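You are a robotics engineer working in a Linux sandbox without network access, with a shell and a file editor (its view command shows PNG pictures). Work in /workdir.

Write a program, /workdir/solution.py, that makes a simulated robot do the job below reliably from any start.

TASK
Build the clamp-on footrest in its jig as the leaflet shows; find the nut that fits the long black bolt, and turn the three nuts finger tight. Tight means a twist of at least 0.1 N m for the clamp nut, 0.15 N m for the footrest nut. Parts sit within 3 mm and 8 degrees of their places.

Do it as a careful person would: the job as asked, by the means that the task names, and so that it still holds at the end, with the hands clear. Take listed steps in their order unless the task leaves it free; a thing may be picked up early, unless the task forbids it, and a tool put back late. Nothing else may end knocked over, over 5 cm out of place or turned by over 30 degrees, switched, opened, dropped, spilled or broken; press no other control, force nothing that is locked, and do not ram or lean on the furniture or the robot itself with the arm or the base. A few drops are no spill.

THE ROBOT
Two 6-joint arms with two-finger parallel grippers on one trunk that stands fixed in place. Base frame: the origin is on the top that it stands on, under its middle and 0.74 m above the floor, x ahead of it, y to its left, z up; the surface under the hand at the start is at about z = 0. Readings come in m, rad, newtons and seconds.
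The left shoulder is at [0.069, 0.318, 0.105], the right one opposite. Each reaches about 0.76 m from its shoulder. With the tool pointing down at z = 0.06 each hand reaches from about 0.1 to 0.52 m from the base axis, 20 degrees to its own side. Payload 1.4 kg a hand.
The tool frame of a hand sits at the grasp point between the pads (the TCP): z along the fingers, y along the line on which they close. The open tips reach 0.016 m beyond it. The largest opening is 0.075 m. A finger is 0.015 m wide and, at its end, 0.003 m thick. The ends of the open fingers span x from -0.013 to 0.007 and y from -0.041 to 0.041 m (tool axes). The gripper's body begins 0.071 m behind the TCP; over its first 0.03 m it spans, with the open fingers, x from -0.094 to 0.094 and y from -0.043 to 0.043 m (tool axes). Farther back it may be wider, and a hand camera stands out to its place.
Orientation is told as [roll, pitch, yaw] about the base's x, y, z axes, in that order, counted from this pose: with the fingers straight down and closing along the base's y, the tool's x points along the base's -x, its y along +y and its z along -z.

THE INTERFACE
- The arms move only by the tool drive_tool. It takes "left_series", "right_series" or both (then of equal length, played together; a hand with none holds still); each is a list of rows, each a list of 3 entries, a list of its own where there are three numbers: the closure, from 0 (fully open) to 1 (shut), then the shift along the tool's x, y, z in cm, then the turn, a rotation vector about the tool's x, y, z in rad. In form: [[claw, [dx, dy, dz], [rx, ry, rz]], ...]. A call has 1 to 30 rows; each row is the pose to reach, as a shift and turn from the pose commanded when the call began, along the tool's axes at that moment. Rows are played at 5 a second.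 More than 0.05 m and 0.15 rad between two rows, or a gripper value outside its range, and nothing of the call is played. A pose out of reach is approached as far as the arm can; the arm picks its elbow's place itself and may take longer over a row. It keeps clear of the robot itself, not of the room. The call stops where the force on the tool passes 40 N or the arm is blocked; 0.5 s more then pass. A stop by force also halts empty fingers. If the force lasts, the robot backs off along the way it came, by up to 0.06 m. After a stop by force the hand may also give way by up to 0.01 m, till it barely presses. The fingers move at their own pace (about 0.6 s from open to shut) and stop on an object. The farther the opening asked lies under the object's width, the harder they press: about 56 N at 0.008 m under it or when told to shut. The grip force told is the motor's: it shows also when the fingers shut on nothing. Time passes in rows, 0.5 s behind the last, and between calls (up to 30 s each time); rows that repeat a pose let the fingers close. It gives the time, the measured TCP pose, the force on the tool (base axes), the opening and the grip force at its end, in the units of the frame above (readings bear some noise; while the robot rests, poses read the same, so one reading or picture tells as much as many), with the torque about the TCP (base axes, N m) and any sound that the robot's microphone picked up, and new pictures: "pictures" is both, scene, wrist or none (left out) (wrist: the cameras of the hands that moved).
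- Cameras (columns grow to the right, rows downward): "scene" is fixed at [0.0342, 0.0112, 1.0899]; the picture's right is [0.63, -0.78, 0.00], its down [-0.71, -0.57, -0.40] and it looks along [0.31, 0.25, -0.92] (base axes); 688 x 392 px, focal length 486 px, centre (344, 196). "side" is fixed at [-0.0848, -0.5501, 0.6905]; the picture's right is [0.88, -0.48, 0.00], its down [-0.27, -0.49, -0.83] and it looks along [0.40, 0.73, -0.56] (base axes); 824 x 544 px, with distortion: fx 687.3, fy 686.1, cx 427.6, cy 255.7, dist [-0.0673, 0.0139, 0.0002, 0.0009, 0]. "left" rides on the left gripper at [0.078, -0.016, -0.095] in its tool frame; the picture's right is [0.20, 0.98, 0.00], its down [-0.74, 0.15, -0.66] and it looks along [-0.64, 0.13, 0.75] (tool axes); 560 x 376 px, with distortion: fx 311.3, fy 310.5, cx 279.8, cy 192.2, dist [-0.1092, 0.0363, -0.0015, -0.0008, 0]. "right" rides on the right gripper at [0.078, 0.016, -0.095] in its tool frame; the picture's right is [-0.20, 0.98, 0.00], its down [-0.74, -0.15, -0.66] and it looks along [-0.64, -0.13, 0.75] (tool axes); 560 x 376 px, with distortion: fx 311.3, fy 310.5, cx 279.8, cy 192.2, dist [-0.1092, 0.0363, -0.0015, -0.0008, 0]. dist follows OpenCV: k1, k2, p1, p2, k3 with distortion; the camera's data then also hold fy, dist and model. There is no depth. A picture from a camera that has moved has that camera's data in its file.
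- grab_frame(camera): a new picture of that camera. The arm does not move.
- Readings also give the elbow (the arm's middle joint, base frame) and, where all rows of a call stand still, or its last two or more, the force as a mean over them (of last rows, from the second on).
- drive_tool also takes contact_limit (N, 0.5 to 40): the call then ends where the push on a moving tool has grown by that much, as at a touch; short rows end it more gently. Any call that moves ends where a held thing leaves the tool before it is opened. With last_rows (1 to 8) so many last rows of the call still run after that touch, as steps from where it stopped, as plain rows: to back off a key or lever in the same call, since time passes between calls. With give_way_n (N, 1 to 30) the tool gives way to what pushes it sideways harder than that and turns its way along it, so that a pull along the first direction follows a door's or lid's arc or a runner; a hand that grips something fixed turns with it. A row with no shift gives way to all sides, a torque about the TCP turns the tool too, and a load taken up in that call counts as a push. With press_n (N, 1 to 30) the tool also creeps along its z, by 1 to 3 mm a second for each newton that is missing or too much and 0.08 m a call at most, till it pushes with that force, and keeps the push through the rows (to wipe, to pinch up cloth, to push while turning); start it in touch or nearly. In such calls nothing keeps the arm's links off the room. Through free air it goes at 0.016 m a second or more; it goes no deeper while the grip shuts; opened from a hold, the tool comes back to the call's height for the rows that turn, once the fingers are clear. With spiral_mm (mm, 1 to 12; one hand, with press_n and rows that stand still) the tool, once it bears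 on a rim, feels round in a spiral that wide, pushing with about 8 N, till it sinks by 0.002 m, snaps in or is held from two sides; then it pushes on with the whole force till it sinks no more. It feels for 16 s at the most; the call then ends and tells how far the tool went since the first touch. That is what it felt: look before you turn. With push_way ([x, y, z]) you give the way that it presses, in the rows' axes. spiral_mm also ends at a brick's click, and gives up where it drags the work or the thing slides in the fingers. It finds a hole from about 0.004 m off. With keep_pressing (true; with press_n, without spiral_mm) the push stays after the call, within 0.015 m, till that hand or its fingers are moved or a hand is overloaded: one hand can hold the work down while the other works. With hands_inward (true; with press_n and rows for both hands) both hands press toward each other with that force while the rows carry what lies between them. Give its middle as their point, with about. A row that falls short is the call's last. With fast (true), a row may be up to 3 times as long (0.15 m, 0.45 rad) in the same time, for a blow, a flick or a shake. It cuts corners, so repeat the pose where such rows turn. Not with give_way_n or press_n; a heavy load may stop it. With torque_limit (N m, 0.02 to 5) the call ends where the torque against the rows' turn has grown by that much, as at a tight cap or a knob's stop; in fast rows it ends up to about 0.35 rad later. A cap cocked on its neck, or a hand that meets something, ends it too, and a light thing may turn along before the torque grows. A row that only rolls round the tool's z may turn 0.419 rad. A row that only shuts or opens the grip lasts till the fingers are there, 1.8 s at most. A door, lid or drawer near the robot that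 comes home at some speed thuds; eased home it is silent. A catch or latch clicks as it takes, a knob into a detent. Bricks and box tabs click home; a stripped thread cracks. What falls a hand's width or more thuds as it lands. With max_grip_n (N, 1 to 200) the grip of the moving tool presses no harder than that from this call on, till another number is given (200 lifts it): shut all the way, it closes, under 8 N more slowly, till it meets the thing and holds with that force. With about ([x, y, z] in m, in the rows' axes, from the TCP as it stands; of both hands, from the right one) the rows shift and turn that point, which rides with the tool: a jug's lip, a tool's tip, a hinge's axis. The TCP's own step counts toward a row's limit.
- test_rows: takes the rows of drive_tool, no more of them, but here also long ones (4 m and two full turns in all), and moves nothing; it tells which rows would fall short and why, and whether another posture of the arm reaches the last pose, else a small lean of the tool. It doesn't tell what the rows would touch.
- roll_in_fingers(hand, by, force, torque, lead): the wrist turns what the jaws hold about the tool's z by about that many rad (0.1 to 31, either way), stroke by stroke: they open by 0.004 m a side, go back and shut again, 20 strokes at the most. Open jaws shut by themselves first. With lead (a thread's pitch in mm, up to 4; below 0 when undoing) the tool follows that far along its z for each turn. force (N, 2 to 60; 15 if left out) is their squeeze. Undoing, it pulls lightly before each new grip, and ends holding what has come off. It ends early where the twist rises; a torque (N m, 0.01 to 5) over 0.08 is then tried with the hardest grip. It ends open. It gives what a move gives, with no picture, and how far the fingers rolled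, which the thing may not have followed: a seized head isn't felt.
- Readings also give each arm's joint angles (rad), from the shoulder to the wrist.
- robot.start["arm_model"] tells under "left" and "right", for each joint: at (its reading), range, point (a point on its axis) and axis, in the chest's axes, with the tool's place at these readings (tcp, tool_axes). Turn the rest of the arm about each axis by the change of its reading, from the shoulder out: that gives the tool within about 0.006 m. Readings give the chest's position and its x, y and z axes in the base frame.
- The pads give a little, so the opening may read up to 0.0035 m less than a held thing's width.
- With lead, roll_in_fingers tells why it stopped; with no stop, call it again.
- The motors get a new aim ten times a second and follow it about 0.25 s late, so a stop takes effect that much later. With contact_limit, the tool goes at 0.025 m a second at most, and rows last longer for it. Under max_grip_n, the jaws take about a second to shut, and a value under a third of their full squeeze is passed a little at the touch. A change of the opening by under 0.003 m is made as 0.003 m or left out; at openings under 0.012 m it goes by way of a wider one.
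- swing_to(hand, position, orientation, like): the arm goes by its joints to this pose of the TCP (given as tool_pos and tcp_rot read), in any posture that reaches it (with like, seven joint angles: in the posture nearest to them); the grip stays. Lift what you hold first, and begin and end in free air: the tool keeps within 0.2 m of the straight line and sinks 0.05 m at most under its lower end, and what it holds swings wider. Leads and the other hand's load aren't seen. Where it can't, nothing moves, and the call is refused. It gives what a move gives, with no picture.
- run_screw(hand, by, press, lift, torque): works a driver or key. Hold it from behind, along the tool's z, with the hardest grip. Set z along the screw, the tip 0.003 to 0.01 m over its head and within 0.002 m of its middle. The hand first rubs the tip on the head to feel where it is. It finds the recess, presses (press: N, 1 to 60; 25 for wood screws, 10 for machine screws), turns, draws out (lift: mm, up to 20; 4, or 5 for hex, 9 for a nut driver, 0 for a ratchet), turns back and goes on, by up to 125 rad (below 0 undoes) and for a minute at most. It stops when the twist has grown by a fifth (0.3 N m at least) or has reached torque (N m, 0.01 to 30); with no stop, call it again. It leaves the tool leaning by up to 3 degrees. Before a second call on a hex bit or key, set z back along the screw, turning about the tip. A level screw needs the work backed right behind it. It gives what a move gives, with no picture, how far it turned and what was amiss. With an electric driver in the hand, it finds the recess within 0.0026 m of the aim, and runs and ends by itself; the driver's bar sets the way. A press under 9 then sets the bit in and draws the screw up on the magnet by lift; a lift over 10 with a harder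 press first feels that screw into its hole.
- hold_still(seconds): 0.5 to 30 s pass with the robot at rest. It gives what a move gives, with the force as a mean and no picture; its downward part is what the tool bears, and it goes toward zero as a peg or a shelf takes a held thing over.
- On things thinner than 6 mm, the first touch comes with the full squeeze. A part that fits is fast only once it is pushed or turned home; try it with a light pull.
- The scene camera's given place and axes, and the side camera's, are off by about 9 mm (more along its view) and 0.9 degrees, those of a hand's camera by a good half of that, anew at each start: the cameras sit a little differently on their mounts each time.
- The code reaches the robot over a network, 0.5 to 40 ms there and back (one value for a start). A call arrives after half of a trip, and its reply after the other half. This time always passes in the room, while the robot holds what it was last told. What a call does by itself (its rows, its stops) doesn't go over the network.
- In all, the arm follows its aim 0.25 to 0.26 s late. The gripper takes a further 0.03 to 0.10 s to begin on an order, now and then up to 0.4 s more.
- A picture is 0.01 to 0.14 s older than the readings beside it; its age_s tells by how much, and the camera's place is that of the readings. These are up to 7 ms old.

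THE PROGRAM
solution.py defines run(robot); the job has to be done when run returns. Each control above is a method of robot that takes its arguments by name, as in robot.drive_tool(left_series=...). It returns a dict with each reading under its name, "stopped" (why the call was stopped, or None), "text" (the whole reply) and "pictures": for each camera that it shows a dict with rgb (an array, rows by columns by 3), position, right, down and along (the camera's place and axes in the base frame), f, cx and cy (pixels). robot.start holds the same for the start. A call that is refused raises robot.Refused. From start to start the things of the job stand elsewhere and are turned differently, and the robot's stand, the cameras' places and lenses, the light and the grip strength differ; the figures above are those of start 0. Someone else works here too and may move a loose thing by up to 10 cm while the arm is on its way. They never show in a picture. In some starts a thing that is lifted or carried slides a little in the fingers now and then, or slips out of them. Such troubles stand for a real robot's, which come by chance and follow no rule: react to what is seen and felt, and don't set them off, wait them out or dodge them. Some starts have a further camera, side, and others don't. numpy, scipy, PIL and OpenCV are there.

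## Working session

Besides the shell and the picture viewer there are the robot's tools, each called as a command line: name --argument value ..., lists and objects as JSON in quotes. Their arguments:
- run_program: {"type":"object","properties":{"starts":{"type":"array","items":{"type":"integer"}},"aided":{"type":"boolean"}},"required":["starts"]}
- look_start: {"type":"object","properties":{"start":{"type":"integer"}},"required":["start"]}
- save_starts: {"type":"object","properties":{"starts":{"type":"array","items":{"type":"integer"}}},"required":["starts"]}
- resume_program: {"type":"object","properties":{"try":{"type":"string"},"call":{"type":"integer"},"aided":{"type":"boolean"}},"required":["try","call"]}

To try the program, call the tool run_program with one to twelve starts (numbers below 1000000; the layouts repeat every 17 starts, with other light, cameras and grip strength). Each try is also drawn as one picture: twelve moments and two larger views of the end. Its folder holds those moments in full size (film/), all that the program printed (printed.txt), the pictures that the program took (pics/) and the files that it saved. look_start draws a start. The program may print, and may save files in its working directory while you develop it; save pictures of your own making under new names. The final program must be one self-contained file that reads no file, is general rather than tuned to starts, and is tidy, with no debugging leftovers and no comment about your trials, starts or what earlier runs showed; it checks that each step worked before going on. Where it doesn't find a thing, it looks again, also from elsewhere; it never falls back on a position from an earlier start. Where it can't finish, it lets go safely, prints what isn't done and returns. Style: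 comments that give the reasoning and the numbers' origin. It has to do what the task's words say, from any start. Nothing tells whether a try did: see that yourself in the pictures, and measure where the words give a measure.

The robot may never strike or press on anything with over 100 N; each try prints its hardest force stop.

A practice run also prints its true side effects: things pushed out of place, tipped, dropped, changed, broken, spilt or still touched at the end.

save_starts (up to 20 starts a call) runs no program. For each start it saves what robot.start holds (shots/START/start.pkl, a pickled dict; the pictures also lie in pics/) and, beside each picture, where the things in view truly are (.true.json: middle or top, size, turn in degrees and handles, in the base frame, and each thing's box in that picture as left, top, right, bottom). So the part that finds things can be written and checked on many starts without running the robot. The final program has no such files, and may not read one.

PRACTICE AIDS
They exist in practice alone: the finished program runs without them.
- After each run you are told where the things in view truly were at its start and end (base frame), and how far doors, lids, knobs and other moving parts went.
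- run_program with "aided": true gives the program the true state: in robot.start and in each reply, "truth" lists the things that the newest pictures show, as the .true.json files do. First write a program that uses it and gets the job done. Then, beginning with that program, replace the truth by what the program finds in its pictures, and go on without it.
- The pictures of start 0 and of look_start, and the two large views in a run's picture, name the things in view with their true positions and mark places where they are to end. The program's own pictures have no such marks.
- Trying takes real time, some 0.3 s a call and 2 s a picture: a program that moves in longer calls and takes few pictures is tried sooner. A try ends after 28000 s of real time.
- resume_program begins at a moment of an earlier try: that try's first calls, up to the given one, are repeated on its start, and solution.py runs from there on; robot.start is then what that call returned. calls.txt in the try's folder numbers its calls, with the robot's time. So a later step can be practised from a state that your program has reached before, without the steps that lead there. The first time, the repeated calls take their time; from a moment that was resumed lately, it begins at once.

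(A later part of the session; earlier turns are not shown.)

run_program --starts '[201,202,203,204,205,206,207,208,209,231]'

```text
start 201: the program ran to its end; ended at 2506 s after 1086 calls; force stops 0; side effects: none; picture: runs/049_start201/film.png
truly, at the start (base frame, m): clamp u-bolt middle [0.233, 0.385, 0.033], turned -90.0 degrees; long black footrest bolt middle [0.128, 0.44, 0.053], turned -114.0 degrees; crash bar tube middle [0.279, 0.323, 0.014], turned 96.0 degrees; clamp saddle middle [0.454, 0.169, 0.007], turned 159.0 degrees; footrest bracket middle [0.239, 0.134, 0.008], turned -94.0 degrees; footrest rubber middle [0.333, 0.448, 0.036], turned -110.0 degrees; footrest washer middle [0.382, 0.051, 0.002], turned -86.0 degrees; clamp nut middle [0.115, 0.165, 0.006], turned 88.0 degrees; clamp nut middle [0.314, -0.027, 0.006], turned 33.0 degrees; footrest nut middle [0.448, 0.069, 0.007], turned 66.0 degrees; large bezel middle [0.343, -0.185, 0.007], turned -90.0 degrees; leaflet middle [0.607, -0.355, 0.133], turned -90.0 degrees; speedometer middle [0.25, -0.19, 0.013], turned -90.0 degrees; leaflet middle [0.613, 0.222, 0.133], turned -93.0 degrees; oversize nut middle [0.313, 0.105, 0.008], turned -50.0 degrees; small bezel middle [0.338, -0.103, 0.007], turned -90.0 degrees
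truly, at the end (base frame, m): clamp u-bolt middle [0.348, 0.26, 0.043], turned -90.0 degrees; long black footrest bolt middle [0.348, 0.188, 0.099], turned 145.0 degrees; crash bar tube middle [0.349, 0.259, 0.034], turned 90.0 degrees; clamp saddle middle [0.349, 0.259, 0.049], turned -90.0 degrees; footrest bracket middle [0.349, 0.233, 0.059], turned -91.0 degrees; footrest rubber middle [0.348, 0.188, 0.098], turned -142.0 degrees; footrest washer middle [0.348, 0.188, 0.135], turned -103.0 degrees; clamp nut middle [0.348, 0.241, 0.067], turned 179.0 degrees; clamp nut middle [0.348, 0.279, 0.067], turned 41.0 degrees; footrest nut middle [0.348, 0.188, 0.144], turned 9.0 degrees; warning bulb middle [0.223, -0.35, 0.016], turned -90.0 degrees; warning bulb middle [0.223, -0.308, 0.016], turned -90.0 degrees; warning bulb middle [0.223, -0.266, 0.016], turned -90.0 degrees; friction plate middle [0.275, -0.735, 0.012], turned -90.0 degrees; speedometer middle [0.25, -0.19, 0.013], turned -90.0 degrees; friction plate middle [0.142, -0.735, 0.012], turned -90.0 degrees
truly, parts that move: door lever turns from 0 (shut) to 40 (open) degrees: -0 at the start, -0 to -0 on the way, -0 at the end
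The footrest is built, and its three nuts are tight.

start 202: the program ran to its end; ended at 2496 s after 1097 calls; force stops 0; side effects: none; picture: runs/049_start202/film.png
truly, at the start (base frame, m): clamp u-bolt middle [0.183, 0.235, 0.033], turned -90.0 degrees; long black footrest bolt middle [0.117, 0.254, 0.053], turned -91.0 degrees; crash bar tube middle [0.041, 0.116, 0.014], turned 91.0 degrees; clamp saddle middle [0.501, 0.292, 0.007], turned 163.0 degrees; footrest bracket middle [0.186, 0.072, 0.013], turned -95.0 degrees; footrest rubber middle [0.429, 0.26, 0.036], turned -136.0 degrees; footrest washer middle [0.334, -0.09, 0.002], turned -114.0 degrees; clamp nut middle [0.259, -0.176, 0.006], turned 15.0 degrees; clamp nut middle [0.083, 0.004, 0.006], turned 144.0 degrees; footrest nut middle [0.061, -0.147, 0.007], turned -57.0 degrees; large bezel middle [0.293, -0.335, 0.007], turned -90.0 degrees; small bezel middle [0.288, -0.253, 0.007], turned -90.0 degrees; fuel gauge middle [0.2, -0.261, 0.013], turned -90.0 degrees; speedometer middle [0.2, -0.34, 0.013], turned -90.0 degrees; undersize nut middle [0.263, -0.105, 0.007], turned -70.0 degrees; leaflet middle [0.557, -0.505, 0.133], turned -90.0 degrees
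truly, at the end (base frame, m): clamp u-bolt middle [0.298, 0.11, 0.043], turned -90.0 degrees; long black footrest bolt middle [0.298, 0.038, 0.099], turned -155.0 degrees; crash bar tube middle [0.298, 0.11, 0.034], turned 90.0 degrees; clamp saddle middle [0.298, 0.11, 0.049], turned 90.0 degrees; footrest bracket middle [0.299, 0.083, 0.059], turned -90.0 degrees; footrest rubber middle [0.298, 0.038, 0.098], turned 120.0 degrees; footrest washer middle [0.298, 0.038, 0.135], turned -54.0 degrees; clamp nut middle [0.298, 0.129, 0.067], turned -8.0 degrees; clamp nut middle [0.298, 0.091, 0.067], turned -105.0 degrees; footrest nut middle [0.298, 0.038, 0.144], turned 22.0 degrees; warning bulb middle [0.173, -0.458, 0.016], turned -90.0 degrees; warning bulb middle [0.173, -0.416, 0.016], turned -90.0 degrees; speedometer middle [0.2, -0.34, 0.013], turned -90.0 degrees; large bezel middle [0.293, -0.335, 0.007], turned -90.0 degrees; fuel gauge middle [0.2, -0.261, 0.013], turned -90.0 degrees; small bezel middle [0.288, -0.253, 0.007], turned -90.0 degrees
Trouble: something is in the fingers' way at the clamp nut
The footrest is built, and its three nuts are tight.

start 203: the program ran to its end; ended at 2723 s after 1300 calls; force stops 0; side effects: none; picture: runs/049_start203/film.png
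truly, at the start (base frame, m): clamp u-bolt middle [0.183, 0.235, 0.033], turned -90.0 degrees; long black footrest bolt middle [0.228, 0.285, 0.053], turned -103.0 degrees; crash bar tube middle [0.014, 0.14, 0.014], turned -125.0 degrees; clamp saddle middle [0.238, 0.226, 0.007], turned 81.0 degrees; footrest bracket middle [0.171, 0.081, 0.013], turned -98.0 degrees; footrest rubber middle [0.379, 0.28, 0.036], turned -165.0 degrees; footrest washer middle [0.344, -0.057, 0.012], turned -94.0 degrees; clamp nut middle [0.203, -0.048, 0.006], turned -63.0 degrees; clamp nut middle [0.398, 0.089, 0.006], turned -125.0 degrees; footrest nut middle [0.396, -0.074, 0.007], turned 104.0 degrees; large bezel middle [0.293, -0.335, 0.007], turned -90.0 degrees; small bezel middle [0.288, -0.253, 0.007], turned -90.0 degrees; leaflet middle [0.547, 0.14, 0.133], turned -85.0 degrees; fuel gauge middle [0.2, -0.261, 0.013], turned -90.0 degrees; speedometer middle [0.2, -0.34, 0.013], turned -90.0 degrees; undersize nut middle [0.263, -0.105, 0.007], turned -70.0 degrees
truly, at the end (base frame, m): clamp u-bolt middle [0.298, 0.11, 0.043], turned -90.0 degrees; long black footrest bolt middle [0.298, 0.038, 0.099], turned 145.0 degrees; crash bar tube middle [0.298, 0.11, 0.034], turned 90.0 degrees; clamp saddle middle [0.299, 0.11, 0.049], turned -90.0 degrees; footrest bracket middle [0.298, 0.083, 0.059], turned -90.0 degrees; footrest rubber middle [0.298, 0.037, 0.098], turned 77.0 degrees; footrest washer middle [0.298, 0.038, 0.135], turned -173.0 degrees; clamp nut middle [0.298, 0.091, 0.067], turned 78.0 degrees; clamp nut middle [0.298, 0.129, 0.067], turned -78.0 degrees; footrest nut middle [0.298, 0.038, 0.144], turned -173.0 degrees; speedometer middle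 [0.2, -0.34, 0.013], turned -90.0 degrees; large bezel middle [0.293, -0.335, 0.007], turned -90.0 degrees; fuel gauge middle [0.2, -0.261, 0.013], turned -90.0 degrees; small bezel middle [0.288, -0.253, 0.007], turned -90.0 degrees; leaflet middle [0.557, -0.505, 0.133], turned -90.0 degrees; undersize nut middle [0.263, -0.105, 0.007], turned -70.0 degrees
Trouble: the tube has moved
Trouble: the left arm stopped: stopped in row 9 (left hand): the held thing left the tool; the commanded pose is now the measured one
The footrest is built, and its three nuts are tight.

start 204: the program ran to its end; ended at 2522 s after 1136 calls; force stops 0; side effects: none; picture: runs/049_start204/film.png
truly, at the start (base frame, m): clamp u-bolt middle [0.233, 0.535, 0.033], turned -90.0 degrees; long black footrest bolt middle [0.169, 0.578, 0.053], turned -84.0 degrees; crash bar tube middle [0.478, 0.577, 0.014], turned 81.0 degrees; clamp saddle middle [0.349, 0.494, 0.007], turned 24.0 degrees; footrest bracket middle [0.251, 0.362, 0.011], turned -84.0 degrees; footrest rubber middle [0.063, 0.438, 0.036], turned 130.0 degrees; footrest washer middle [0.396, 0.224, 0.007], turned -94.0 degrees; clamp nut middle [0.146, 0.361, 0.006], turned -118.0 degrees; clamp nut middle [0.431, 0.28, 0.006], turned 36.0 degrees; footrest nut middle [0.139, 0.217, 0.007], turned -51.0 degrees; leaflet middle [0.607, -0.205, 0.133], turned -90.0 degrees; warning bulb middle [0.223, -0.2, 0.016], turned -90.0 degrees; friction plate middle [0.408, -0.585, 0.012], turned -90.0 degrees; speedometer middle [0.25, -0.04, 0.013], turned -90.0 degrees; small bezel middle [0.338, 0.047, 0.007], turned -90.0 degrees; fuel gauge middle [0.25, 0.039, 0.013], turned -90.0 degrees
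truly, at the end (base frame, m): clamp u-bolt middle [0.348, 0.41, 0.043], turned -91.0 degrees; long black footrest bolt middle [0.348, 0.338, 0.099], turned -95.0 degrees; crash bar tube middle [0.348, 0.409, 0.034], turned 90.0 degrees; clamp saddle middle [0.348, 0.409, 0.049], turned 90.0 degrees; footrest bracket middle [0.348, 0.383, 0.059], turned -91.0 degrees; footrest rubber middle [0.348, 0.338, 0.098], turned 12.0 degrees; footrest washer middle [0.348, 0.338, 0.135], turned 0.0 degrees; clamp nut middle [0.348, 0.391, 0.067], turned -9.0 degrees; clamp nut middle [0.348, 0.429, 0.067], turned -9.0 degrees; footrest nut middle [0.348, 0.338, 0.144], turned -22.0 degrees; friction plate middle [0.275, -0.585, 0.012], turned -90.0 degrees; friction plate middle [0.142, -0.585, 0.012], turned -90.0 degrees; friction plate middle [0.408, -0.585, 0.012], turned -90.0 degrees; lifter plate middle [0.138, -0.696, 0.013], turned -90.0 degrees; oversize nut middle [0.313, 0.255, 0.008], turned -50.0 degrees; warning bulb middle [0.223, -0.2, 0.016], turned -90.0 degrees
truly, parts that move: door lever turns from 0 (shut) to 40 (open) degrees: -0 at the start, -0 to -0 on the way, -0 at the end
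Trouble: the left arm stopped: stopped in row 14 (left hand): the held thing left the tool; the commanded pose is now the measured one
The footrest is built, and its three nuts are tight.

start 205: the program ran to its end; ended at 2826 s after 1168 calls; force stops 0; side effects: none; picture: runs/049_start205/film.png
truly, at the start (base frame, m): clamp u-bolt middle [0.233, 0.585, 0.033], turned -90.0 degrees; long black footrest bolt middle [0.11, 0.542, 0.053], turned -129.0 degrees; crash bar tube middle [0.45, 0.552, 0.014], turned -168.0 degrees; clamp saddle middle [0.327, 0.663, 0.007], turned -71.0 degrees; footrest bracket middle [0.233, 0.436, 0.013], turned -88.0 degrees; footrest rubber middle [0.407, 0.654, 0.036], turned 130.0 degrees; footrest washer middle [0.456, 0.351, 0.002], turned -81.0 degrees; clamp nut middle [0.355, 0.2, 0.006], turned 100.0 degrees; clamp nut middle [0.186, 0.241, 0.006], turned 103.0 degrees; footrest nut middle [0.151, 0.398, 0.007], turned -30.0 degrees; leaflet middle [0.607, -0.155, 0.133], turned -90.0 degrees; warning bulb middle [0.223, -0.15, 0.016], turned -90.0 degrees; friction plate middle [0.408, -0.535, 0.012], turned -90.0 degrees; warning bulb middle [0.223, -0.108, 0.016], turned -90.0 degrees; warning bulb middle [0.223, -0.066, 0.016], turned -90.0 degrees; large bezel middle [0.343, 0.015, 0.007], turned -90.0 degrees
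truly, at the end (base frame, m): clamp u-bolt middle [0.348, 0.46, 0.043], turned -90.0 degrees; long black footrest bolt middle [0.348, 0.388, 0.099], turned 150.0 degrees; crash bar tube middle [0.347, 0.46, 0.034], turned -90.0 degrees; clamp saddle middle [0.348, 0.461, 0.049], turned -91.0 degrees; footrest bracket middle [0.347, 0.434, 0.059], turned -89.0 degrees; footrest rubber middle [0.407, 0.654, 0.036], turned 130.0 degrees; footrest washer middle [0.456, 0.351, 0.002], turned -81.0 degrees; clamp nut middle [0.355, 0.2, 0.006], turned 100.0 degrees; clamp nut middle [0.347, 0.441, 0.074], turned 129.0 degrees; footrest nut middle [0.151, 0.398, 0.007], turned -30.0 degrees; friction plate middle [0.275, -0.535, 0.012], turned -90.0 degrees; friction plate middle [0.142, -0.535, 0.012], turned -90.0 degrees; friction plate middle [0.408, -0.535, 0.012], turned -90.0 degrees; lifter plate middle [0.138, -0.646, 0.013], turned -90.0 degrees; oversize nut middle [0.313, 0.305, 0.008], turned -50.0 degrees; undersize nut middle [0.313, 0.245, 0.007], turned -70.0 degrees
truly, parts that move: light switch rocker turns from -7 (shut) to 7 (open) degrees: 7 at the start, 7 to 7 on the way, 7 at the end
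Trouble: no clamp nut is to be seen
Trouble: no clamp nut is to be seen
Trouble: no clamp nut is to be seen
Trouble: no clamp nut is to be seen
Trouble: no clamp nut is to be seen
Trouble: no clamp nut is to be seen
Trouble: no clamp nut is to be seen
Trouble: no clamp nut is to be seen
Stopped: given up after 8 tries
Not done: clamp nut, clamp nut, rubber, washer, footrest nut

start 206: the program ran to its end; ended at 2454 s after 1142 calls; force stops 0; side effects: none; picture: runs/049_start206/film.png
truly, at the start (base frame, m): clamp u-bolt middle [0.233, 0.285, 0.033], turned -90.0 degrees; long black footrest bolt middle [0.251, 0.389, 0.053], turned -72.0 degrees; crash bar tube middle [0.416, 0.323, 0.014], turned -4.0 degrees; clamp saddle middle [0.466, 0.082, 0.007], turned -88.0 degrees; footrest bracket middle [0.231, 0.045, 0.009], turned -79.0 degrees; footrest rubber middle [0.177, 0.221, 0.036], turned -83.0 degrees; footrest washer middle [0.435, -0.028, 0.002], turned -62.0 degrees; clamp nut middle [0.274, 0.21, 0.006], turned 7.0 degrees; clamp nut middle [0.165, -0.003, 0.006], turned 143.0 degrees; footrest nut middle [0.434, -0.106, 0.007], turned 32.0 degrees; large bezel middle [0.343, -0.285, 0.007], turned -90.0 degrees; small bezel middle [0.338, -0.203, 0.007], turned -90.0 degrees; speedometer middle [0.25, -0.29, 0.013], turned -90.0 degrees; leaflet middle [0.604, 0.165, 0.133], turned -94.0 degrees; leaflet middle [0.607, -0.455, 0.133], turned -90.0 degrees; undersize nut middle [0.313, -0.055, 0.007], turned -70.0 degrees
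truly, at the end (base frame, m): clamp u-bolt middle [0.348, 0.159, 0.043], turned -90.0 degrees; long black footrest bolt middle [0.348, 0.088, 0.099], turned -95.0 degrees; crash bar tube middle [0.347, 0.159, 0.034], turned -90.0 degrees; clamp saddle middle [0.349, 0.159, 0.049], turned -90.0 degrees; footrest bracket middle [0.349, 0.133, 0.059], turned -90.0 degrees; footrest rubber middle [0.348, 0.088, 0.098], turned -120.0 degrees; footrest washer middle [0.348, 0.088, 0.135], turned 19.0 degrees; clamp nut middle [0.348, 0.141, 0.067], turned 34.0 degrees; clamp nut middle [0.348, 0.179, 0.067], turned -102.0 degrees; footrest nut middle [0.348, 0.088, 0.144], turned 67.0 degrees; speedometer middle [0.25, -0.29, 0.013], turned -90.0 degrees; large bezel middle [0.343, -0.285, 0.007], turned -90.0 degrees; small bezel middle [0.338, -0.203, 0.007], turned -90.0 degrees; leaflet middle [0.607, -0.455, 0.133], turned -90.0 degrees; friction plate middle [0.275, -0.835, 0.012], turned -90.0 degrees; friction plate middle [0.142, -0.835, 0.012], turned -90.0 degrees
The footrest is built, and its three nuts are tight.

start 207: the program ran to its end; ended at 2326 s after 1046 calls; force stops 0; side effects: none; picture: runs/049_start207/film.png
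truly, at the start (base frame, m): clamp u-bolt middle [0.233, 0.385, 0.033], turned -90.0 degrees; long black footrest bolt middle [0.197, 0.475, 0.053], turned -104.0 degrees; crash bar tube middle [0.401, 0.464, 0.014], turned 122.0 degrees; clamp saddle middle [0.139, 0.384, 0.007], turned 140.0 degrees; footrest bracket middle [0.252, 0.139, 0.009], turned -87.0 degrees; footrest rubber middle [0.267, 0.474, 0.036], turned -94.0 degrees; footrest washer middle [0.39, 0.053, 0.002], turned -100.0 degrees; clamp nut middle [0.155, 0.309, 0.006], turned 24.0 degrees; clamp nut middle [0.038, 0.131, 0.006], turned -94.0 degrees; footrest nut middle [0.213, 0.042, 0.007], turned -10.0 degrees; large bezel middle [0.343, -0.185, 0.007], turned -90.0 degrees; warning bulb middle [0.223, -0.308, 0.016], turned -90.0 degrees; warning bulb middle [0.223, -0.266, 0.016], turned -90.0 degrees; warning bulb middle [0.223, -0.35, 0.016], turned -90.0 degrees; leaflet middle [0.607, -0.355, 0.133], turned -90.0 degrees; speedometer middle [0.25, -0.19, 0.013], turned -90.0 degrees
truly, at the end (base frame, m): clamp u-bolt middle [0.348, 0.26, 0.043], turned -90.0 degrees; long black footrest bolt middle [0.348, 0.188, 0.099], turned -155.0 degrees; crash bar tube middle [0.348, 0.26, 0.034], turned 90.0 degrees; clamp saddle middle [0.348, 0.26, 0.049], turned -90.0 degrees; footrest bracket middle [0.348, 0.233, 0.059], turned -90.0 degrees; footrest rubber middle [0.348, 0.187, 0.098], turned -114.0 degrees; footrest washer middle [0.348, 0.188, 0.135], turned -116.0 degrees; clamp nut middle [0.347, 0.241, 0.067], turned -2.0 degrees; clamp nut middle [0.348, 0.279, 0.067], turned -53.0 degrees; footrest nut middle [0.348, 0.188, 0.144], turned -53.0 degrees; warning bulb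 middle [0.223, -0.35, 0.016], turned -90.0 degrees; warning bulb middle [0.223, -0.308, 0.016], turned -90.0 degrees; warning bulb middle [0.223, -0.266, 0.016], turned -90.0 degrees; friction plate middle [0.275, -0.735, 0.012], turned -90.0 degrees; friction plate middle [0.142, -0.735, 0.012], turned -90.0 degrees; speedometer middle [0.25, -0.19, 0.013], turned -90.0 degrees
The footrest is built, and its three nuts are tight.

start 208: the program ran to its end; ended at 2393 s after 1048 calls; force stops 0; side effects: none; picture: runs/049_start208/film.png
truly, at the start (base frame, m): clamp u-bolt middle [0.233, 0.285, 0.033], turned -90.0 degrees; long black footrest bolt middle [0.363, 0.369, 0.053], turned -113.0 degrees; crash bar tube middle [0.13, 0.135, 0.014], turned 4.0 degrees; clamp saddle middle [0.433, 0.28, 0.007], turned 56.0 degrees; footrest bracket middle [0.231, 0.159, 0.012], turned -84.0 degrees; footrest rubber middle [0.471, 0.101, 0.036], turned 73.0 degrees; footrest washer middle [0.466, 0.011, 0.002], turned -81.0 degrees; clamp nut middle [0.329, -0.124, 0.006], turned -173.0 degrees; clamp nut middle [0.149, -0.02, 0.006], turned 33.0 degrees; footrest nut middle [0.257, -0.051, 0.007], turned -105.0 degrees; large bezel middle [0.343, -0.285, 0.007], turned -90.0 degrees; small bezel middle [0.338, -0.203, 0.007], turned -90.0 degrees; speedometer middle [0.25, -0.29, 0.013], turned -90.0 degrees; fuel gauge middle [0.25, -0.211, 0.013], turned -90.0 degrees; warning bulb middle [0.223, -0.366, 0.016], turned -90.0 degrees; warning bulb middle [0.223, -0.408, 0.016], turned -90.0 degrees
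truly, at the end (base frame, m): clamp u-bolt middle [0.348, 0.16, 0.043], turned -91.0 degrees; long black footrest bolt middle [0.348, 0.088, 0.099], turned -95.0 degrees; crash bar tube middle [0.349, 0.159, 0.034], turned 90.0 degrees; clamp saddle middle [0.349, 0.159, 0.049], turned 90.0 degrees; footrest bracket middle [0.349, 0.133, 0.059], turned -91.0 degrees; footrest rubber middle [0.348, 0.088, 0.098], turned 0.0 degrees; footrest washer middle [0.348, 0.088, 0.135], turned -44.0 degrees; clamp nut middle [0.348, 0.179, 0.067], turned -134.0 degrees; clamp nut middle [0.348, 0.141, 0.067], turned 157.0 degrees; footrest nut middle [0.348, 0.088, 0.143], turned -14.0 degrees; warning bulb middle [0.223, -0.45, 0.016], turned -90.0 degrees; warning bulb middle [0.223, -0.408, 0.016], turned -90.0 degrees; warning bulb middle [0.223, -0.366, 0.016], turned -90.0 degrees; speedometer middle [0.25, -0.29, 0.013], turned -90.0 degrees; large bezel middle [0.343, -0.285, 0.007], turned -90.0 degrees; fuel gauge middle [0.25, -0.211, 0.013], turned -90.0 degrees
The footrest is built, and its three nuts are tight.

start 209: the program ran to its end; ended at 2518 s after 1167 calls; force stops 0; side effects: none; picture: runs/049_start209/film.png
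truly, at the start (base frame, m): clamp u-bolt middle [0.233, 0.385, 0.033], turned -90.0 degrees; long black footrest bolt middle [0.233, 0.474, 0.053], turned -55.0 degrees; crash bar tube middle [0.362, 0.328, 0.014], turned -80.0 degrees; clamp saddle middle [0.473, 0.432, 0.007], turned 122.0 degrees; footrest bracket middle [0.215, 0.139, 0.009], turned -78.0 degrees; footrest rubber middle [0.414, 0.473, 0.036], turned 4.0 degrees; footrest washer middle [0.392, 0.087, 0.01], turned -129.0 degrees; clamp nut middle [0.144, 0.385, 0.006], turned -47.0 degrees; clamp nut middle [0.055, 0.103, 0.006], turned 19.0 degrees; footrest nut middle [0.113, 0.23, 0.007], turned 171.0 degrees; large bezel middle [0.343, -0.185, 0.007], turned -90.0 degrees; leaflet middle [0.607, -0.355, 0.133], turned -90.0 degrees; speedometer middle [0.25, -0.19, 0.013], turned -90.0 degrees; small bezel middle [0.338, -0.103, 0.007], turned -90.0 degrees; fuel gauge middle [0.25, -0.111, 0.013], turned -90.0 degrees; undersize nut middle [0.313, 0.045, 0.007], turned -70.0 degrees
truly, at the end (base frame, m): clamp u-bolt middle [0.348, 0.26, 0.043], turned -90.0 degrees; long black footrest bolt middle [0.348, 0.188, 0.099], turned -95.0 degrees; crash bar tube middle [0.347, 0.259, 0.034], turned -90.0 degrees; clamp saddle middle [0.349, 0.259, 0.049], turned 90.0 degrees; footrest bracket middle [0.348, 0.233, 0.059], turned -91.0 degrees; footrest rubber middle [0.348, 0.188, 0.098], turned -116.0 degrees; footrest washer middle [0.348, 0.188, 0.135], turned 6.0 degrees; clamp nut middle [0.348, 0.279, 0.067], turned -75.0 degrees; clamp nut middle [0.348, 0.241, 0.067], turned 72.0 degrees; footrest nut middle [0.348, 0.188, 0.144], turned 68.0 degrees; warning bulb middle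 [0.223, -0.35, 0.016], turned -90.0 degrees; warning bulb middle [0.223, -0.308, 0.016], turned -90.0 degrees; warning bulb middle [0.223, -0.266, 0.016], turned -90.0 degrees; friction plate middle [0.275, -0.735, 0.012], turned -90.0 degrees; friction plate middle [0.142, -0.735, 0.012], turned -90.0 degrees; speedometer middle [0.25, -0.19, 0.013], turned -90.0 degrees
truly, parts that move: door lever turns from 0 (shut) to 40 (open) degrees: -0 at the start, -0 to -0 on the way, -0 at the end
Trouble: the clamp nut has moved
The footrest is built, and its three nuts are tight.

start 231: the program ran to its end; ended at 2299 s after 1056 calls; force stops 0; side effects: none; picture: runs/049_start231/film.png
truly, at the start (base frame, m): clamp u-bolt middle [0.183, 0.235, 0.033], turned -90.0 degrees; long black footrest bolt middle [0.268, 0.298, 0.053], turned -87.0 degrees; crash bar tube middle [0.073, 0.109, 0.014], turned -127.0 degrees; clamp saddle middle [0.354, 0.31, 0.007], turned 133.0 degrees; footrest bracket middle [0.178, 0.052, 0.012], turned -108.0 degrees; footrest rubber middle [0.33, 0.172, 0.036], turned 145.0 degrees; footrest washer middle [0.336, -0.104, 0.002], turned -88.0 degrees; clamp nut middle [0.27, 0.199, 0.006], turned 162.0 degrees; clamp nut middle [0.156, -0.092, 0.006], turned -141.0 degrees; footrest nut middle [0.457, -0.151, 0.007], turned -95.0 degrees; large bezel middle [0.293, -0.335, 0.007], turned -90.0 degrees; small bezel middle [0.288, -0.253, 0.007], turned -90.0 degrees; leaflet middle [0.514, 0.147, 0.133], turned -91.0 degrees; fuel gauge middle [0.2, -0.261, 0.013], turned -90.0 degrees; speedometer middle [0.2, -0.34, 0.013], turned -90.0 degrees; undersize nut middle [0.263, -0.105, 0.007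], turned -70.0 degrees
truly, at the end (base frame, m): clamp u-bolt middle [0.298, 0.109, 0.043], turned -91.0 degrees; long black footrest bolt middle [0.298, 0.038, 0.099], turned -155.0 degrees; crash bar tube middle [0.299, 0.11, 0.034], turned -90.0 degrees; clamp saddle middle [0.298, 0.11, 0.049], turned 90.0 degrees; footrest bracket middle [0.298, 0.083, 0.059], turned -90.0 degrees; footrest rubber middle [0.298, 0.038, 0.098], turned 67.0 degrees; footrest washer middle [0.298, 0.038, 0.135], turned -19.0 degrees; clamp nut middle [0.298, 0.091, 0.067], turned 109.0 degrees; clamp nut middle [0.298, 0.129, 0.067], turned 37.0 degrees; footrest nut middle [0.298, 0.038, 0.144], turned -54.0 degrees; warning bulb middle [0.173, -0.5, 0.016], turned -90.0 degrees; warning bulb middle [0.173, -0.458, 0.016], turned -90.0 degrees; warning bulb middle [0.173, -0.416, 0.016], turned -90.0 degrees; speedometer middle [0.2, -0.34, 0.013], turned -90.0 degrees; large bezel middle [0.293, -0.335, 0.007], turned -90.0 degrees; fuel gauge middle [0.2, -0.261, 0.013], turned -90.0 degrees
The footrest is built, and its three nuts are tight.
```

```bash
cd /workdir && cmp solution.py old/final_049.py && ls runs/049_start205 && ls runs/049_start205/pics | wc -l && ls runs/049_start205/film && wc -l runs/049_start205/calls.txt && cat runs/049_start205/printed.txt && grep -n "roll_in" runs/049_start205/calls.txt | head
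```

```text
calls.txt
film
film.png
pics
printed.txt
solution.py
980
00_0s.png
01_55s.png
02_124s.png
03_274s.png
04_422s.png
05_656s.png
06_970s.png
07_1194s.png
08_1476s.png
09_1920s.png
10_2371s.png
11_2826s.png
1168 runs/049_start205/calls.txt
Trouble: no clamp nut is to be seen
Trouble: no clamp nut is to be seen
Trouble: no clamp nut is to be seen
Trouble: no clamp nut is to be seen
Trouble: no clamp nut is to be seen
Trouble: no clamp nut is to be seen
Trouble: no clamp nut is to be seen
Trouble: no clamp nut is to be seen
Stopped: given up after 8 tries
Not done: clamp nut, clamp nut, rubber, washer, footrest nut
```

View /workdir/runs/049_start205/film.png

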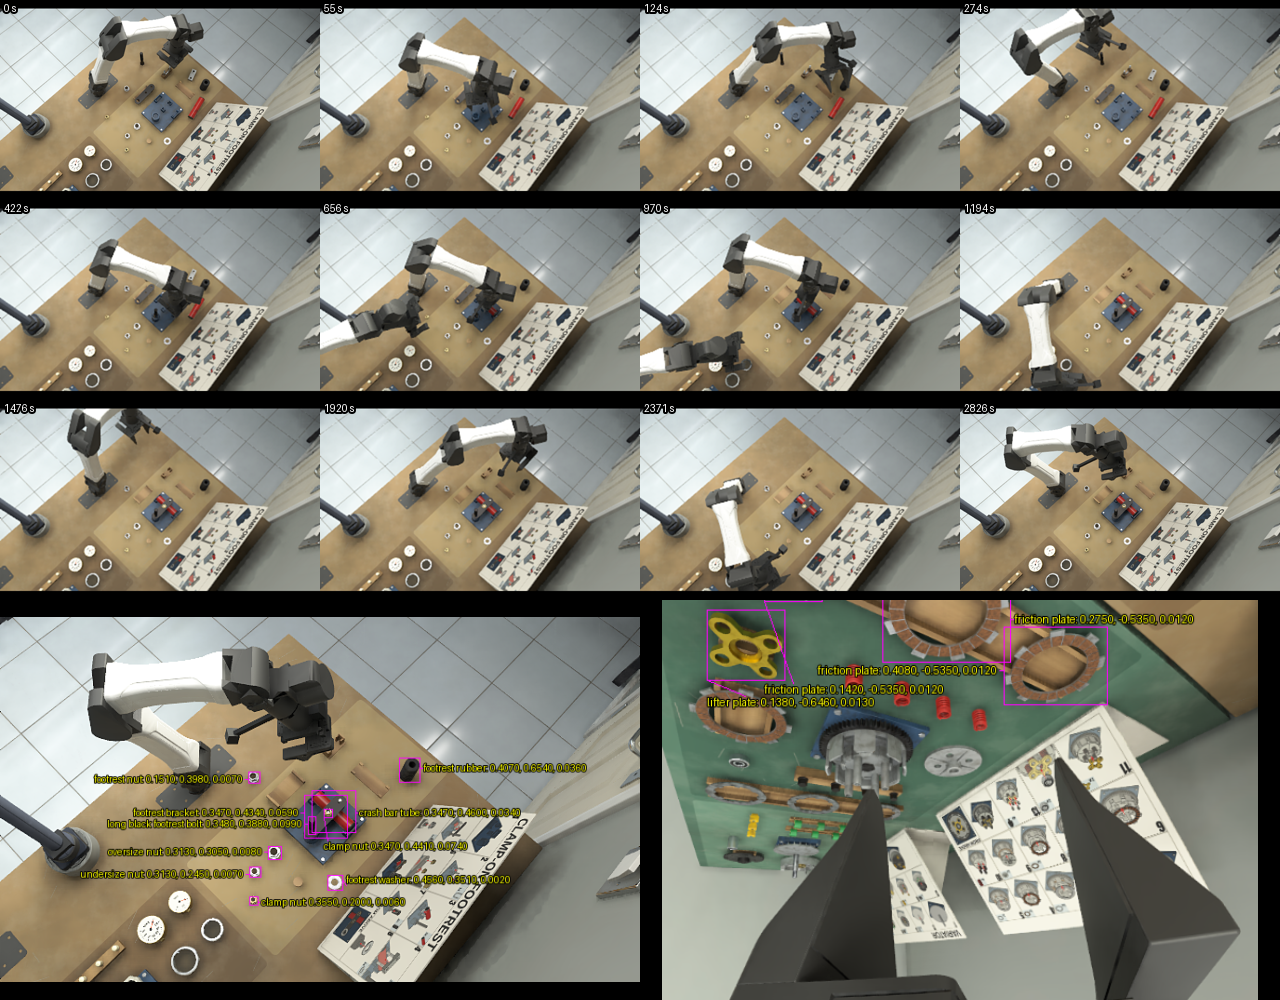

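```bash
cd /workdir && sed -n 1,300p src/k_job.py
```

```text
# ---------------------------------------------------------------------------------- the job

class Step:
    """A part's seat in the jig (y and z in mm, turn in degrees), what it goes onto, and the heights
    (mm, of its origin in the jig) at which it meets the top of that and has to be lined up."""

    def __init__(self, kind, y, z, yaw, *stops):
        self.kind, self.stops = kind, stops
        self.seat = pose((0, y * MM, z * MM)) @ about("z", np.radians(yaw))
        self.thing = None       # the part, once it is in
        self.aim = None         # the pose that it was last meant to have there
        self.stuck = False      # whether it sits too high or aslant
        self.done = False


TRIES = 8
LEAST_SCORE = 0.33      # parts in the jig score 0.4 to 0.9, and an empty seat up to 0.3
# Nuts: the thread's pitch, how far they slide onto its tip, and the twist to stop at, which is twice
# what is asked: the torque's reading errs by up to 0.1 N m, and the pads give way at about 0.5 N m.
THREADS = {"clamp nut": (1.25 * MM, 3.1 * MM, 0.25), "footrest nut": (1.75 * MM, 4.4 * MM, 0.35)}
# Where to try a hole, from where the pictures show it: twice there, then on a ring round it.
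POKES = np.vstack([np.zeros((2, 3)), ring(1.7, 0, n=7)[np.arange(7) * 3 % 7]]) * MM
TWISTS = np.array([0, 0, 0, 0, 0.25, -0.25, 0.5, 0.12, -0.12])      # and the bolt's head, in other turns


def leaflet_steps():
    return [Step("bolt", POST_Y, 46.5, 0, (54, None)),
            Step("U-bolt", U_Y, 11.3, 90, (31, None)),
            Step("tube", U_Y, 33.9, 0, (LEG_TOP + 8, "U-bolt")),
            Step("saddle", U_Y, 42, 90, (LEG_TOP, "U-bolt")),
            Step("bracket", 1, 56, -90, (BOLT_TOP, "bolt"), (LEG_TOP, "U-bolt")),
            Step("clamp nut", U_Y - LEG, 62, 0, (LEG_TOP, "U-bolt")),
            Step("clamp nut", U_Y + LEG, 62, 0, (LEG_TOP, "U-bolt")),
            Step("rubber", POST_Y, 61.5, 0, (BOLT_TOP, "bolt")),
            Step("washer", POST_Y, 133.5, 0, (BOLT_TOP, "bolt")),
            Step("footrest nut", POST_Y, 136.5, 0, (BOLT_TOP, "bolt"))]


class Job(Workshop):

    def __init__(self, robot):
        super().__init__(robot)
        self.steps = leaflet_steps()
        self.lookouts = []      # the postures from which the helper watches a part go in, each with its error there

    def alike(self, step):
        return [other for other in self.steps if other.kind == step.kind]

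    def part(self, kind):
        return next((thing for thing in self.seated if thing.kind == kind), None)

    def ways(self, step):
        """The ways into its seat, one for each turn that a part may have there."""
        seats = self.jig.T @ step.seat @ twins(step.kind)
        entry = step.stops[0][0] * MM - step.seat[2, 3]
        if step.kind not in THREADS:
            return raised(seats, np.r_[0, np.linspace(5 * MM, entry + 0.012, 5)])
        # A nut may have any turn, and there has to be room to start it by a sixth of a turn.
        seats = self.jig.T @ step.seat @ about("z", np.arange(0, 2 * PI, PI / 12)) @ up(entry - THREADS[step.kind][1])
        return seats[:, None] @ np.concatenate([up([0, 0.005, 0.016]), about("z", [-PI / 6, -PI / 3])])

    def sight(self, onto=None, touching=False, guided=False):
        """Measure the held part, the tool and what the part goes onto against the jig, with both hands' cameras.

        guided: the part is already on its rods or in its socket, where it cannot swing.
        """
        hand, held, helper = self.hand, self.hand.held, self.helper
        self.still_held(hand)
        targets = [onto] if onto else []
        anchors = [thing for thing in [self.jig, *self.seated] if thing is not onto]
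        doubts = [[0.5 * MM, 0.3 * MM, 0.5 * MM, 0.01, 0.01, 0.015]] + [[0.3 * MM] * 2 + [0] + [0.005] * 3] * len(targets)
        watched = []
        for q, _ in self.lookouts:
            if norm(helper.q - q) > 0.1:
                self.bench.travel(helper, q)
            watched.append((helper.look(), hand.tool))
        views = [hand.look_close()]
        for view, then in watched:
            view.crept = then @ inv(hand.tool)
            views.append(view)
        believed = np.array([view.T for view in views])
        cameras = inv([hand.error] + [error for _, error in self.lookouts]) @ believed
        # The part is first taken to be where it was, and is only sought elsewhere if that fits worse than it did.
        for search in (False, True):
            tool = cameras[0] @ inv(hand.mount())
            for view, T in zip(views, cameras):
                view.T, view.screens = T, view.screens if view.hand is hand else hand.screens(inv(T) @ tool)
            part = Thing(held.kind, tool @ held.T, held.shape)
            if search:
                part.T = between_pads(part, views, tool, hand.width, anchors + targets, touching)
            poses, cameras = measure(views, [part, *targets], doubts, anchors, (6, 5, 4, 3, 2, 2)[2 * search:], part,
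                                     [tool @ up(0.008)] + [thing.T for thing in targets])
            for item, T in zip([part, *views], [poses[0], *cameras]):
                item.T = T
            score = scan(part, views, np.zeros((1, 3)))[1]
            if guided or 0 < held.score < score + 0.05:
                break
        before = held.T  # DEV
        held.T, held.score = hand.mount() @ inv(cameras[0]) @ part.T, score
        if onto:
            onto.T = poses[1]
        hand.error, *errors = believed @ inv(cameras)
        self.lookouts = [(q, error) for (q, _), error in zip(self.lookouts, errors)][::-1]     # the next begins from here
        note(" sight %.2f" % held.score, "S" * int(search), mm((held.T - before)[:3, 3]), mm(turn_of(held.T @ inv(before))), "arm", mm((hand.error @ poses[0] - poses[0])[:3, 3]), *[mm((e @ poses[0] - poses[0])[:3, 3]) for e in errors])
        self.robot.note("sight2", before=before, believed=believed, width=hand.width, score=held.score, onto=bool(onto), touching=touching, cameras=cameras, part=(part.kind, poses[0]), things=[(t.kind, t.T) for t in anchors + targets], mount=hand.mount())

    def add_lookout(self, way):
        """Give the helper one more place to watch from, while the building hand goes through these postures.

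        One is mostly enough; but if the holding hand's camera sees little of the jig, nothing else
        tells how far the part is along the helper's line of sight.
        """
        first = self.lookouts[0][0] if self.lookouts else None
        self.lookouts.append((self.bench.posture_to_watch(self.helper, self.hand, way, first), np.eye(4)))

    def tool_for(self, T):
        """Where to send the tool, for the held part to get to T."""
        return self.hand.error @ T @ inv(self.hand.held.T)

    def install(self, step):
        """Take a part from the table to its seat; a nut only onto the tip of its thread."""
        hand, bench, kind = self.hand, self.bench, step.kind
        seat = self.lift_off(step) if step.thing else self.fetch(kind, self.ways(step))[0]
        hand.error, self.lookouts, step.aim = np.eye(4), [], seat
        hover = step.stops[0][0] * MM + 0.012 - seat[2, 3]
        # It may slide down on the way, so it arrives as much higher as the arm allows.
        path = hand.solve(self.tool_for(up(np.r_[hover - 0.012, 0, hover + np.arange(0, 0.03, 0.005)]) @ seat))
        path = path[np.cumprod(hand.arm.room(path) > 0.02).astype(bool)]
        if len(path) < 3:
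            raise Trouble(f"the {kind} has slid too far in the fingers")
        bench.travel(hand, path[-1])
        for _ in range(2 if kind == "bracket" else 1):      # that one hides the jig from the hand that holds it
            self.add_lookout(path[[0, 1, -1]])
        for k, (height, onto) in enumerate(step.stops):
            if k:
                self.slide_down(seat, (height + 9) * MM, self.part(onto))
            depth = THREADS[kind][1] if kind in THREADS else 6 * MM
            seat = self.enter(seat, height * MM, self.part(onto), depth, path[[0, 1, -1]])
        step.aim = self.start_nut(step) if kind in THREADS else self.push_home(seat)
        self.let_go(hand, hand.width + 2 * GAP, hover + 0.03)
        self.check(step)
        if not step.thing or step.stuck:
            raise Trouble(f"the {kind} is not in its seat")

    def lift_off(self, step):
        """Take a part that is stuck in the jig out again. Returns its seat."""
        thing, seat = step.thing, self.expected(step)
        thing.lift = step.stops[0][0] * MM + 0.012 - thing.T[2, 3]
        ways = raised(thing.T @ twins(step.kind), np.r_[0, np.linspace(5 * MM, thing.lift, 5)])
        plan = plan_grip(self.bench, self.hand, grips(step.kind), [ways], thing, self.spurned)
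        if not plan:
            raise Trouble(f"the {step.kind} is stuck where it cannot be gripped")
        try:
            self.take(self.hand, thing, ways[:, 0], plan)
        finally:
            if self.hand.held:
                self.seated.remove(thing)
                step.thing = None
        return seat @ twins(step.kind)[plan[3][0]]

    def slide_down(self, seat, height, onto):
        """Lower the held part along the bolt to this height. It may catch where the thread meets the shank."""
        for aside in POKES[:5]:
            if self.lower(self.tool_for(pose(aside) @ self.lined_up(seat, height, onto)), 3 * MM, (0, 1, 2)):
                return
            self.hand.rise(6 * MM)
            self.sight(guided=True)
        raise Trouble(f"the {self.hand.held.kind} does not go down")

    def push_home(self, seat):
        """Lower the held part to its seat, or as near as the fingers can follow it, and return its pose."""
        hand = self.hand
        for _ in range(2):
            goals = up(np.arange(0, 0.01, 1 * MM)) @ seat
            free = self.bench.clearance(hand, hand.solve(goals @ inv(hand.held.T))) > -0.5 * MM
            goal = goals[free.argmax()]
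            self.lower(self.tool_for(goal), 2 * MM, (0, 1, 2))
            self.sight(guided=True)
            T = inv(hand.error) @ hand.tool @ hand.held.T
            note(" down", free.argmax(), mm((inv(seat) @ T)[:3, 3]), mm(turn_of(inv(seat) @ T)), hand.reply["left_force"])
            if T[2, 3] < goal[2, 3] + 3 * MM:
                return T
            hand.rise(3 * MM)       # pressing locks a part that is cocked on its rods
        if T[2, 3] > seat[2, 3] + 25 * MM:       # over less, it is left to slide home by itself
            raise Trouble(f"the {hand.held.kind} does not go down")
        return T

    def lined_up(self, seat, height, onto):
        """The pose in which a part, with its origin at this height, is in line with the top of what it goes onto."""
        T = up(height - seat[2, 3]) @ seat
        if onto is None:
            return T
        meant = self.jig.T @ next(step.seat for step in self.steps if step.thing is onto)
        top = onto.T @ up(onto.shape.corners[:, 2].max())
        turn = 0 if onto.kind == "bolt" or self.part("bracket") else wrap(yaw_of(onto.T) - yaw_of(meant), PI)
        return pose(top[:3, 3] * (1, 1, 0)) @ about("z", turn) @ pose(-meant[:3, 3] * (1, 1, 0)) @ T

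    def enter(self, meant, height, onto, depth, way):
        """Line the held part up just over this height, and lower it by the depth past there. Returns its seat.

        Where it meets a rim, it is lifted and tried a little aside: dragged, it would take the loose bolt along.
        """
        hand, slack = self.hand, min(3 * MM, depth - 1.3 * MM)
        hole = inv(meant) @ (*(onto.T if onto else meant)[:2, 3], meant[2, 3], 1)

        def tool_for(gap):
            return self.tool_for(pose(aside) @ self.lined_up(seat, height + gap, onto))

        def miss(gap):
            return ((tool_for(gap) - hand.tool) @ hand.held.T @ hole)[:3]

        self.sight(onto)
        for aside, twist in zip(POKES, TWISTS * (hand.held.kind == "bolt")):
            seat = meant @ about("z", twist)
            # The joints stick and slip, so that a millimetre is about as near as they get.
            for gap, within in np.array([(9, 2.5), (3, 0.7), (3, 0.9), (3, 1.1), (3, 1.4)]) * MM:
                if norm(miss(gap) * (1, 1, 0.3 * (gap < 5 * MM))) > within:
                    hand.settle(tool_for(gap), 0.6 * within, (hand.held.T @ hole)[:3], 3)
                    self.sight(onto)
                    note("  miss", mm(miss(gap)))
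            through = self.lower(tool_for(-depth), slack, (0, 1))
            self.sight(onto, touching=True)
            note("  in", through, mm(aside), mm(miss(-depth)))
            x, y, short = -miss(-depth)       # what rests on a rim has mostly been pushed aside by it as well
            if through and short + 0.7 * max(np.hypot(x, y) - 1.5 * MM, 0) < slack + 1 * MM:
                return seat
            hand.rise(miss(6 * MM)[2] + 2 * MM)
            if len(self.lookouts) < 2:
                self.add_lookout(way)
                self.sight(onto)
        raise Trouble(f"the {hand.held.kind} does not go in")

    def lower(self, T, within, radii):
        """Lower the tool to T and press lightly; where the part catches, work it round in circles of these radii (mm).

        The arm gives by about 1.5 mm a newton, so the way is gone in pieces, to press with 10 N at most.
        """
        hand, start = self.hand, self.hand.tool
        off = inv(start) @ T
        pieces = int(norm(off[:3, 3]) / 0.014) + 1
        for k in range(1, pieces + 1):
            goal = moved(start, np.r_[off[:3, 3], turn_of(off)] * k / pieces)
            slack = within if k == pieces else 4 * MM
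            hand.glide(up(-1.5 * MM * (k == pieces)) @ goal, 2 * MM, free=False)
            for radius in radii:
                if hand.tool[2, 3] < goal[2, 3] + slack:
                    break
                note("  caught", mm((hand.tool - goal)[:3, 3]), radius, hand.reply["left_force"])
                press = max(hand.tool[2, 3] - 5 * MM, goal[2, 3] - 3 * MM) - goal[2, 3]
                a = np.linspace(0, 4 * PI, 21)[:-1]
                r = radius * MM * np.sin(a / 4) ** 0.5
                circles = pose(np.c_[r * np.cos(a), r * np.sin(a), np.full(len(a), press)])
                hand.follow(hand.solve(circles @ goal)[::1 if radius else 8], free=False)
                hand.glide(up(-1.5 * MM * (k == pieces)) @ goal, 2 * MM, free=False)
            if hand.tool[2, 3] > goal[2, 3] + slack:
                return False
        return True

    def expected(self, step):
        """Where a part in the jig should be: in its seat, turned as it was put in; a nut on its thread."""
        seats, T = self.jig.T @ step.seat @ twins(step.kind), step.thing.T if step.thing else step.aim
        if step.kind in THREADS:
            return pose((*seats[0, :2, 3], T[2, 3])) @ about("z", yaw_of(T))
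        return seats[norm(turn_of(inv(seats) @ T), axis=1).argmin()]

    def look_in_jig(self, step, count):
        """Look at a step's part from a few sides, and measure all that is in the jig, starting from where it should be."""
        thing, views = step.thing, self.close_views(self.hand, step.thing.centre, count)
        if not views:
            raise Trouble(f"the {step.kind} cannot be looked at")
        for other in self.steps:
            if other.thing:
                other.thing.T = self.expected(other)
        earlier = [other for other in self.seated if other is not thing]
        doubt = [1 * MM] * 3 + [0.015, 0.015, 0.03]
        _, cameras = measure(views, earlier, [doubt] * len(earlier), [self.jig], (6, 4, 3, 2))
        for view, T in zip(views, cameras):
            view.T = T
        heights = np.arange(step.seat[2, 3] - 3 * MM, step.stops[0][0] * MM + 2 * MM, 1 * MM) - thing.T[2, 3]
        shifts, others = square(3 * MM, 1 * MM, heights), [self.jig, *earlier]
        turns = about("z", np.arange(-2, 3) * PI / 15) if LOOKS[step.kind][1] == PI / 3 else [np.eye(4)]
        if step.kind == "tube":         # one end of it may lie on a cradle's end
            shifts, turns = square(10.5 * MM, 1.5 * MM, heights[:16]), about("y", (-0.06, 0, 0.06))
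        T, score = scan(thing, views, shifts, turns, others)
        if step.kind == "bolt" and score < 0.5:     # it may be cocked, with its head partly up on the socket's rim
            shifts, turns = square(3 * MM, 1.5 * MM, np.arange(0, 7, 2) * MM), pose(turn=square(0.7, 0.04))
            T = max((T, score + 0.1), scan(thing, views, shifts, turns, others), key=lambda fit: fit[1])[0]
        thing.T = T
        poses, cameras = measure(views, self.seated, [doubt] * len(self.seated), [self.jig], (3, 3, 2, 2))
        for item, T in zip([*self.seated, *views], [*poses, *cameras]):
            item.T = T
        for other in self.seated:
            other.score = scan(other, views, square(0.5 * MM, 0.5 * MM), others=[self.jig, *self.seated])[1]
        if step.kind == "washer":       # the bare rubber has much the same edges, but is 0.9 dark against 0.2 to 0.5
            face = apply(thing.T, ring(11.5, 3) * MM)
            thing.score *= np.mean([view.read(colours(view)[..., DARK], view.project(face)) for view in views]) < 0.8
        self.robot.note("check", cameras=cameras, things=[(t.kind, t.T) for t in [self.jig, *self.seated]], kind=thing.kind)
        note(" seated %s %.2f" % (step.kind, thing.score), mm((inv(self.jig.T @ step.seat) @ thing.T)[:3, 3]), "tilt %.2f" % tilt_of(thing.T))
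```

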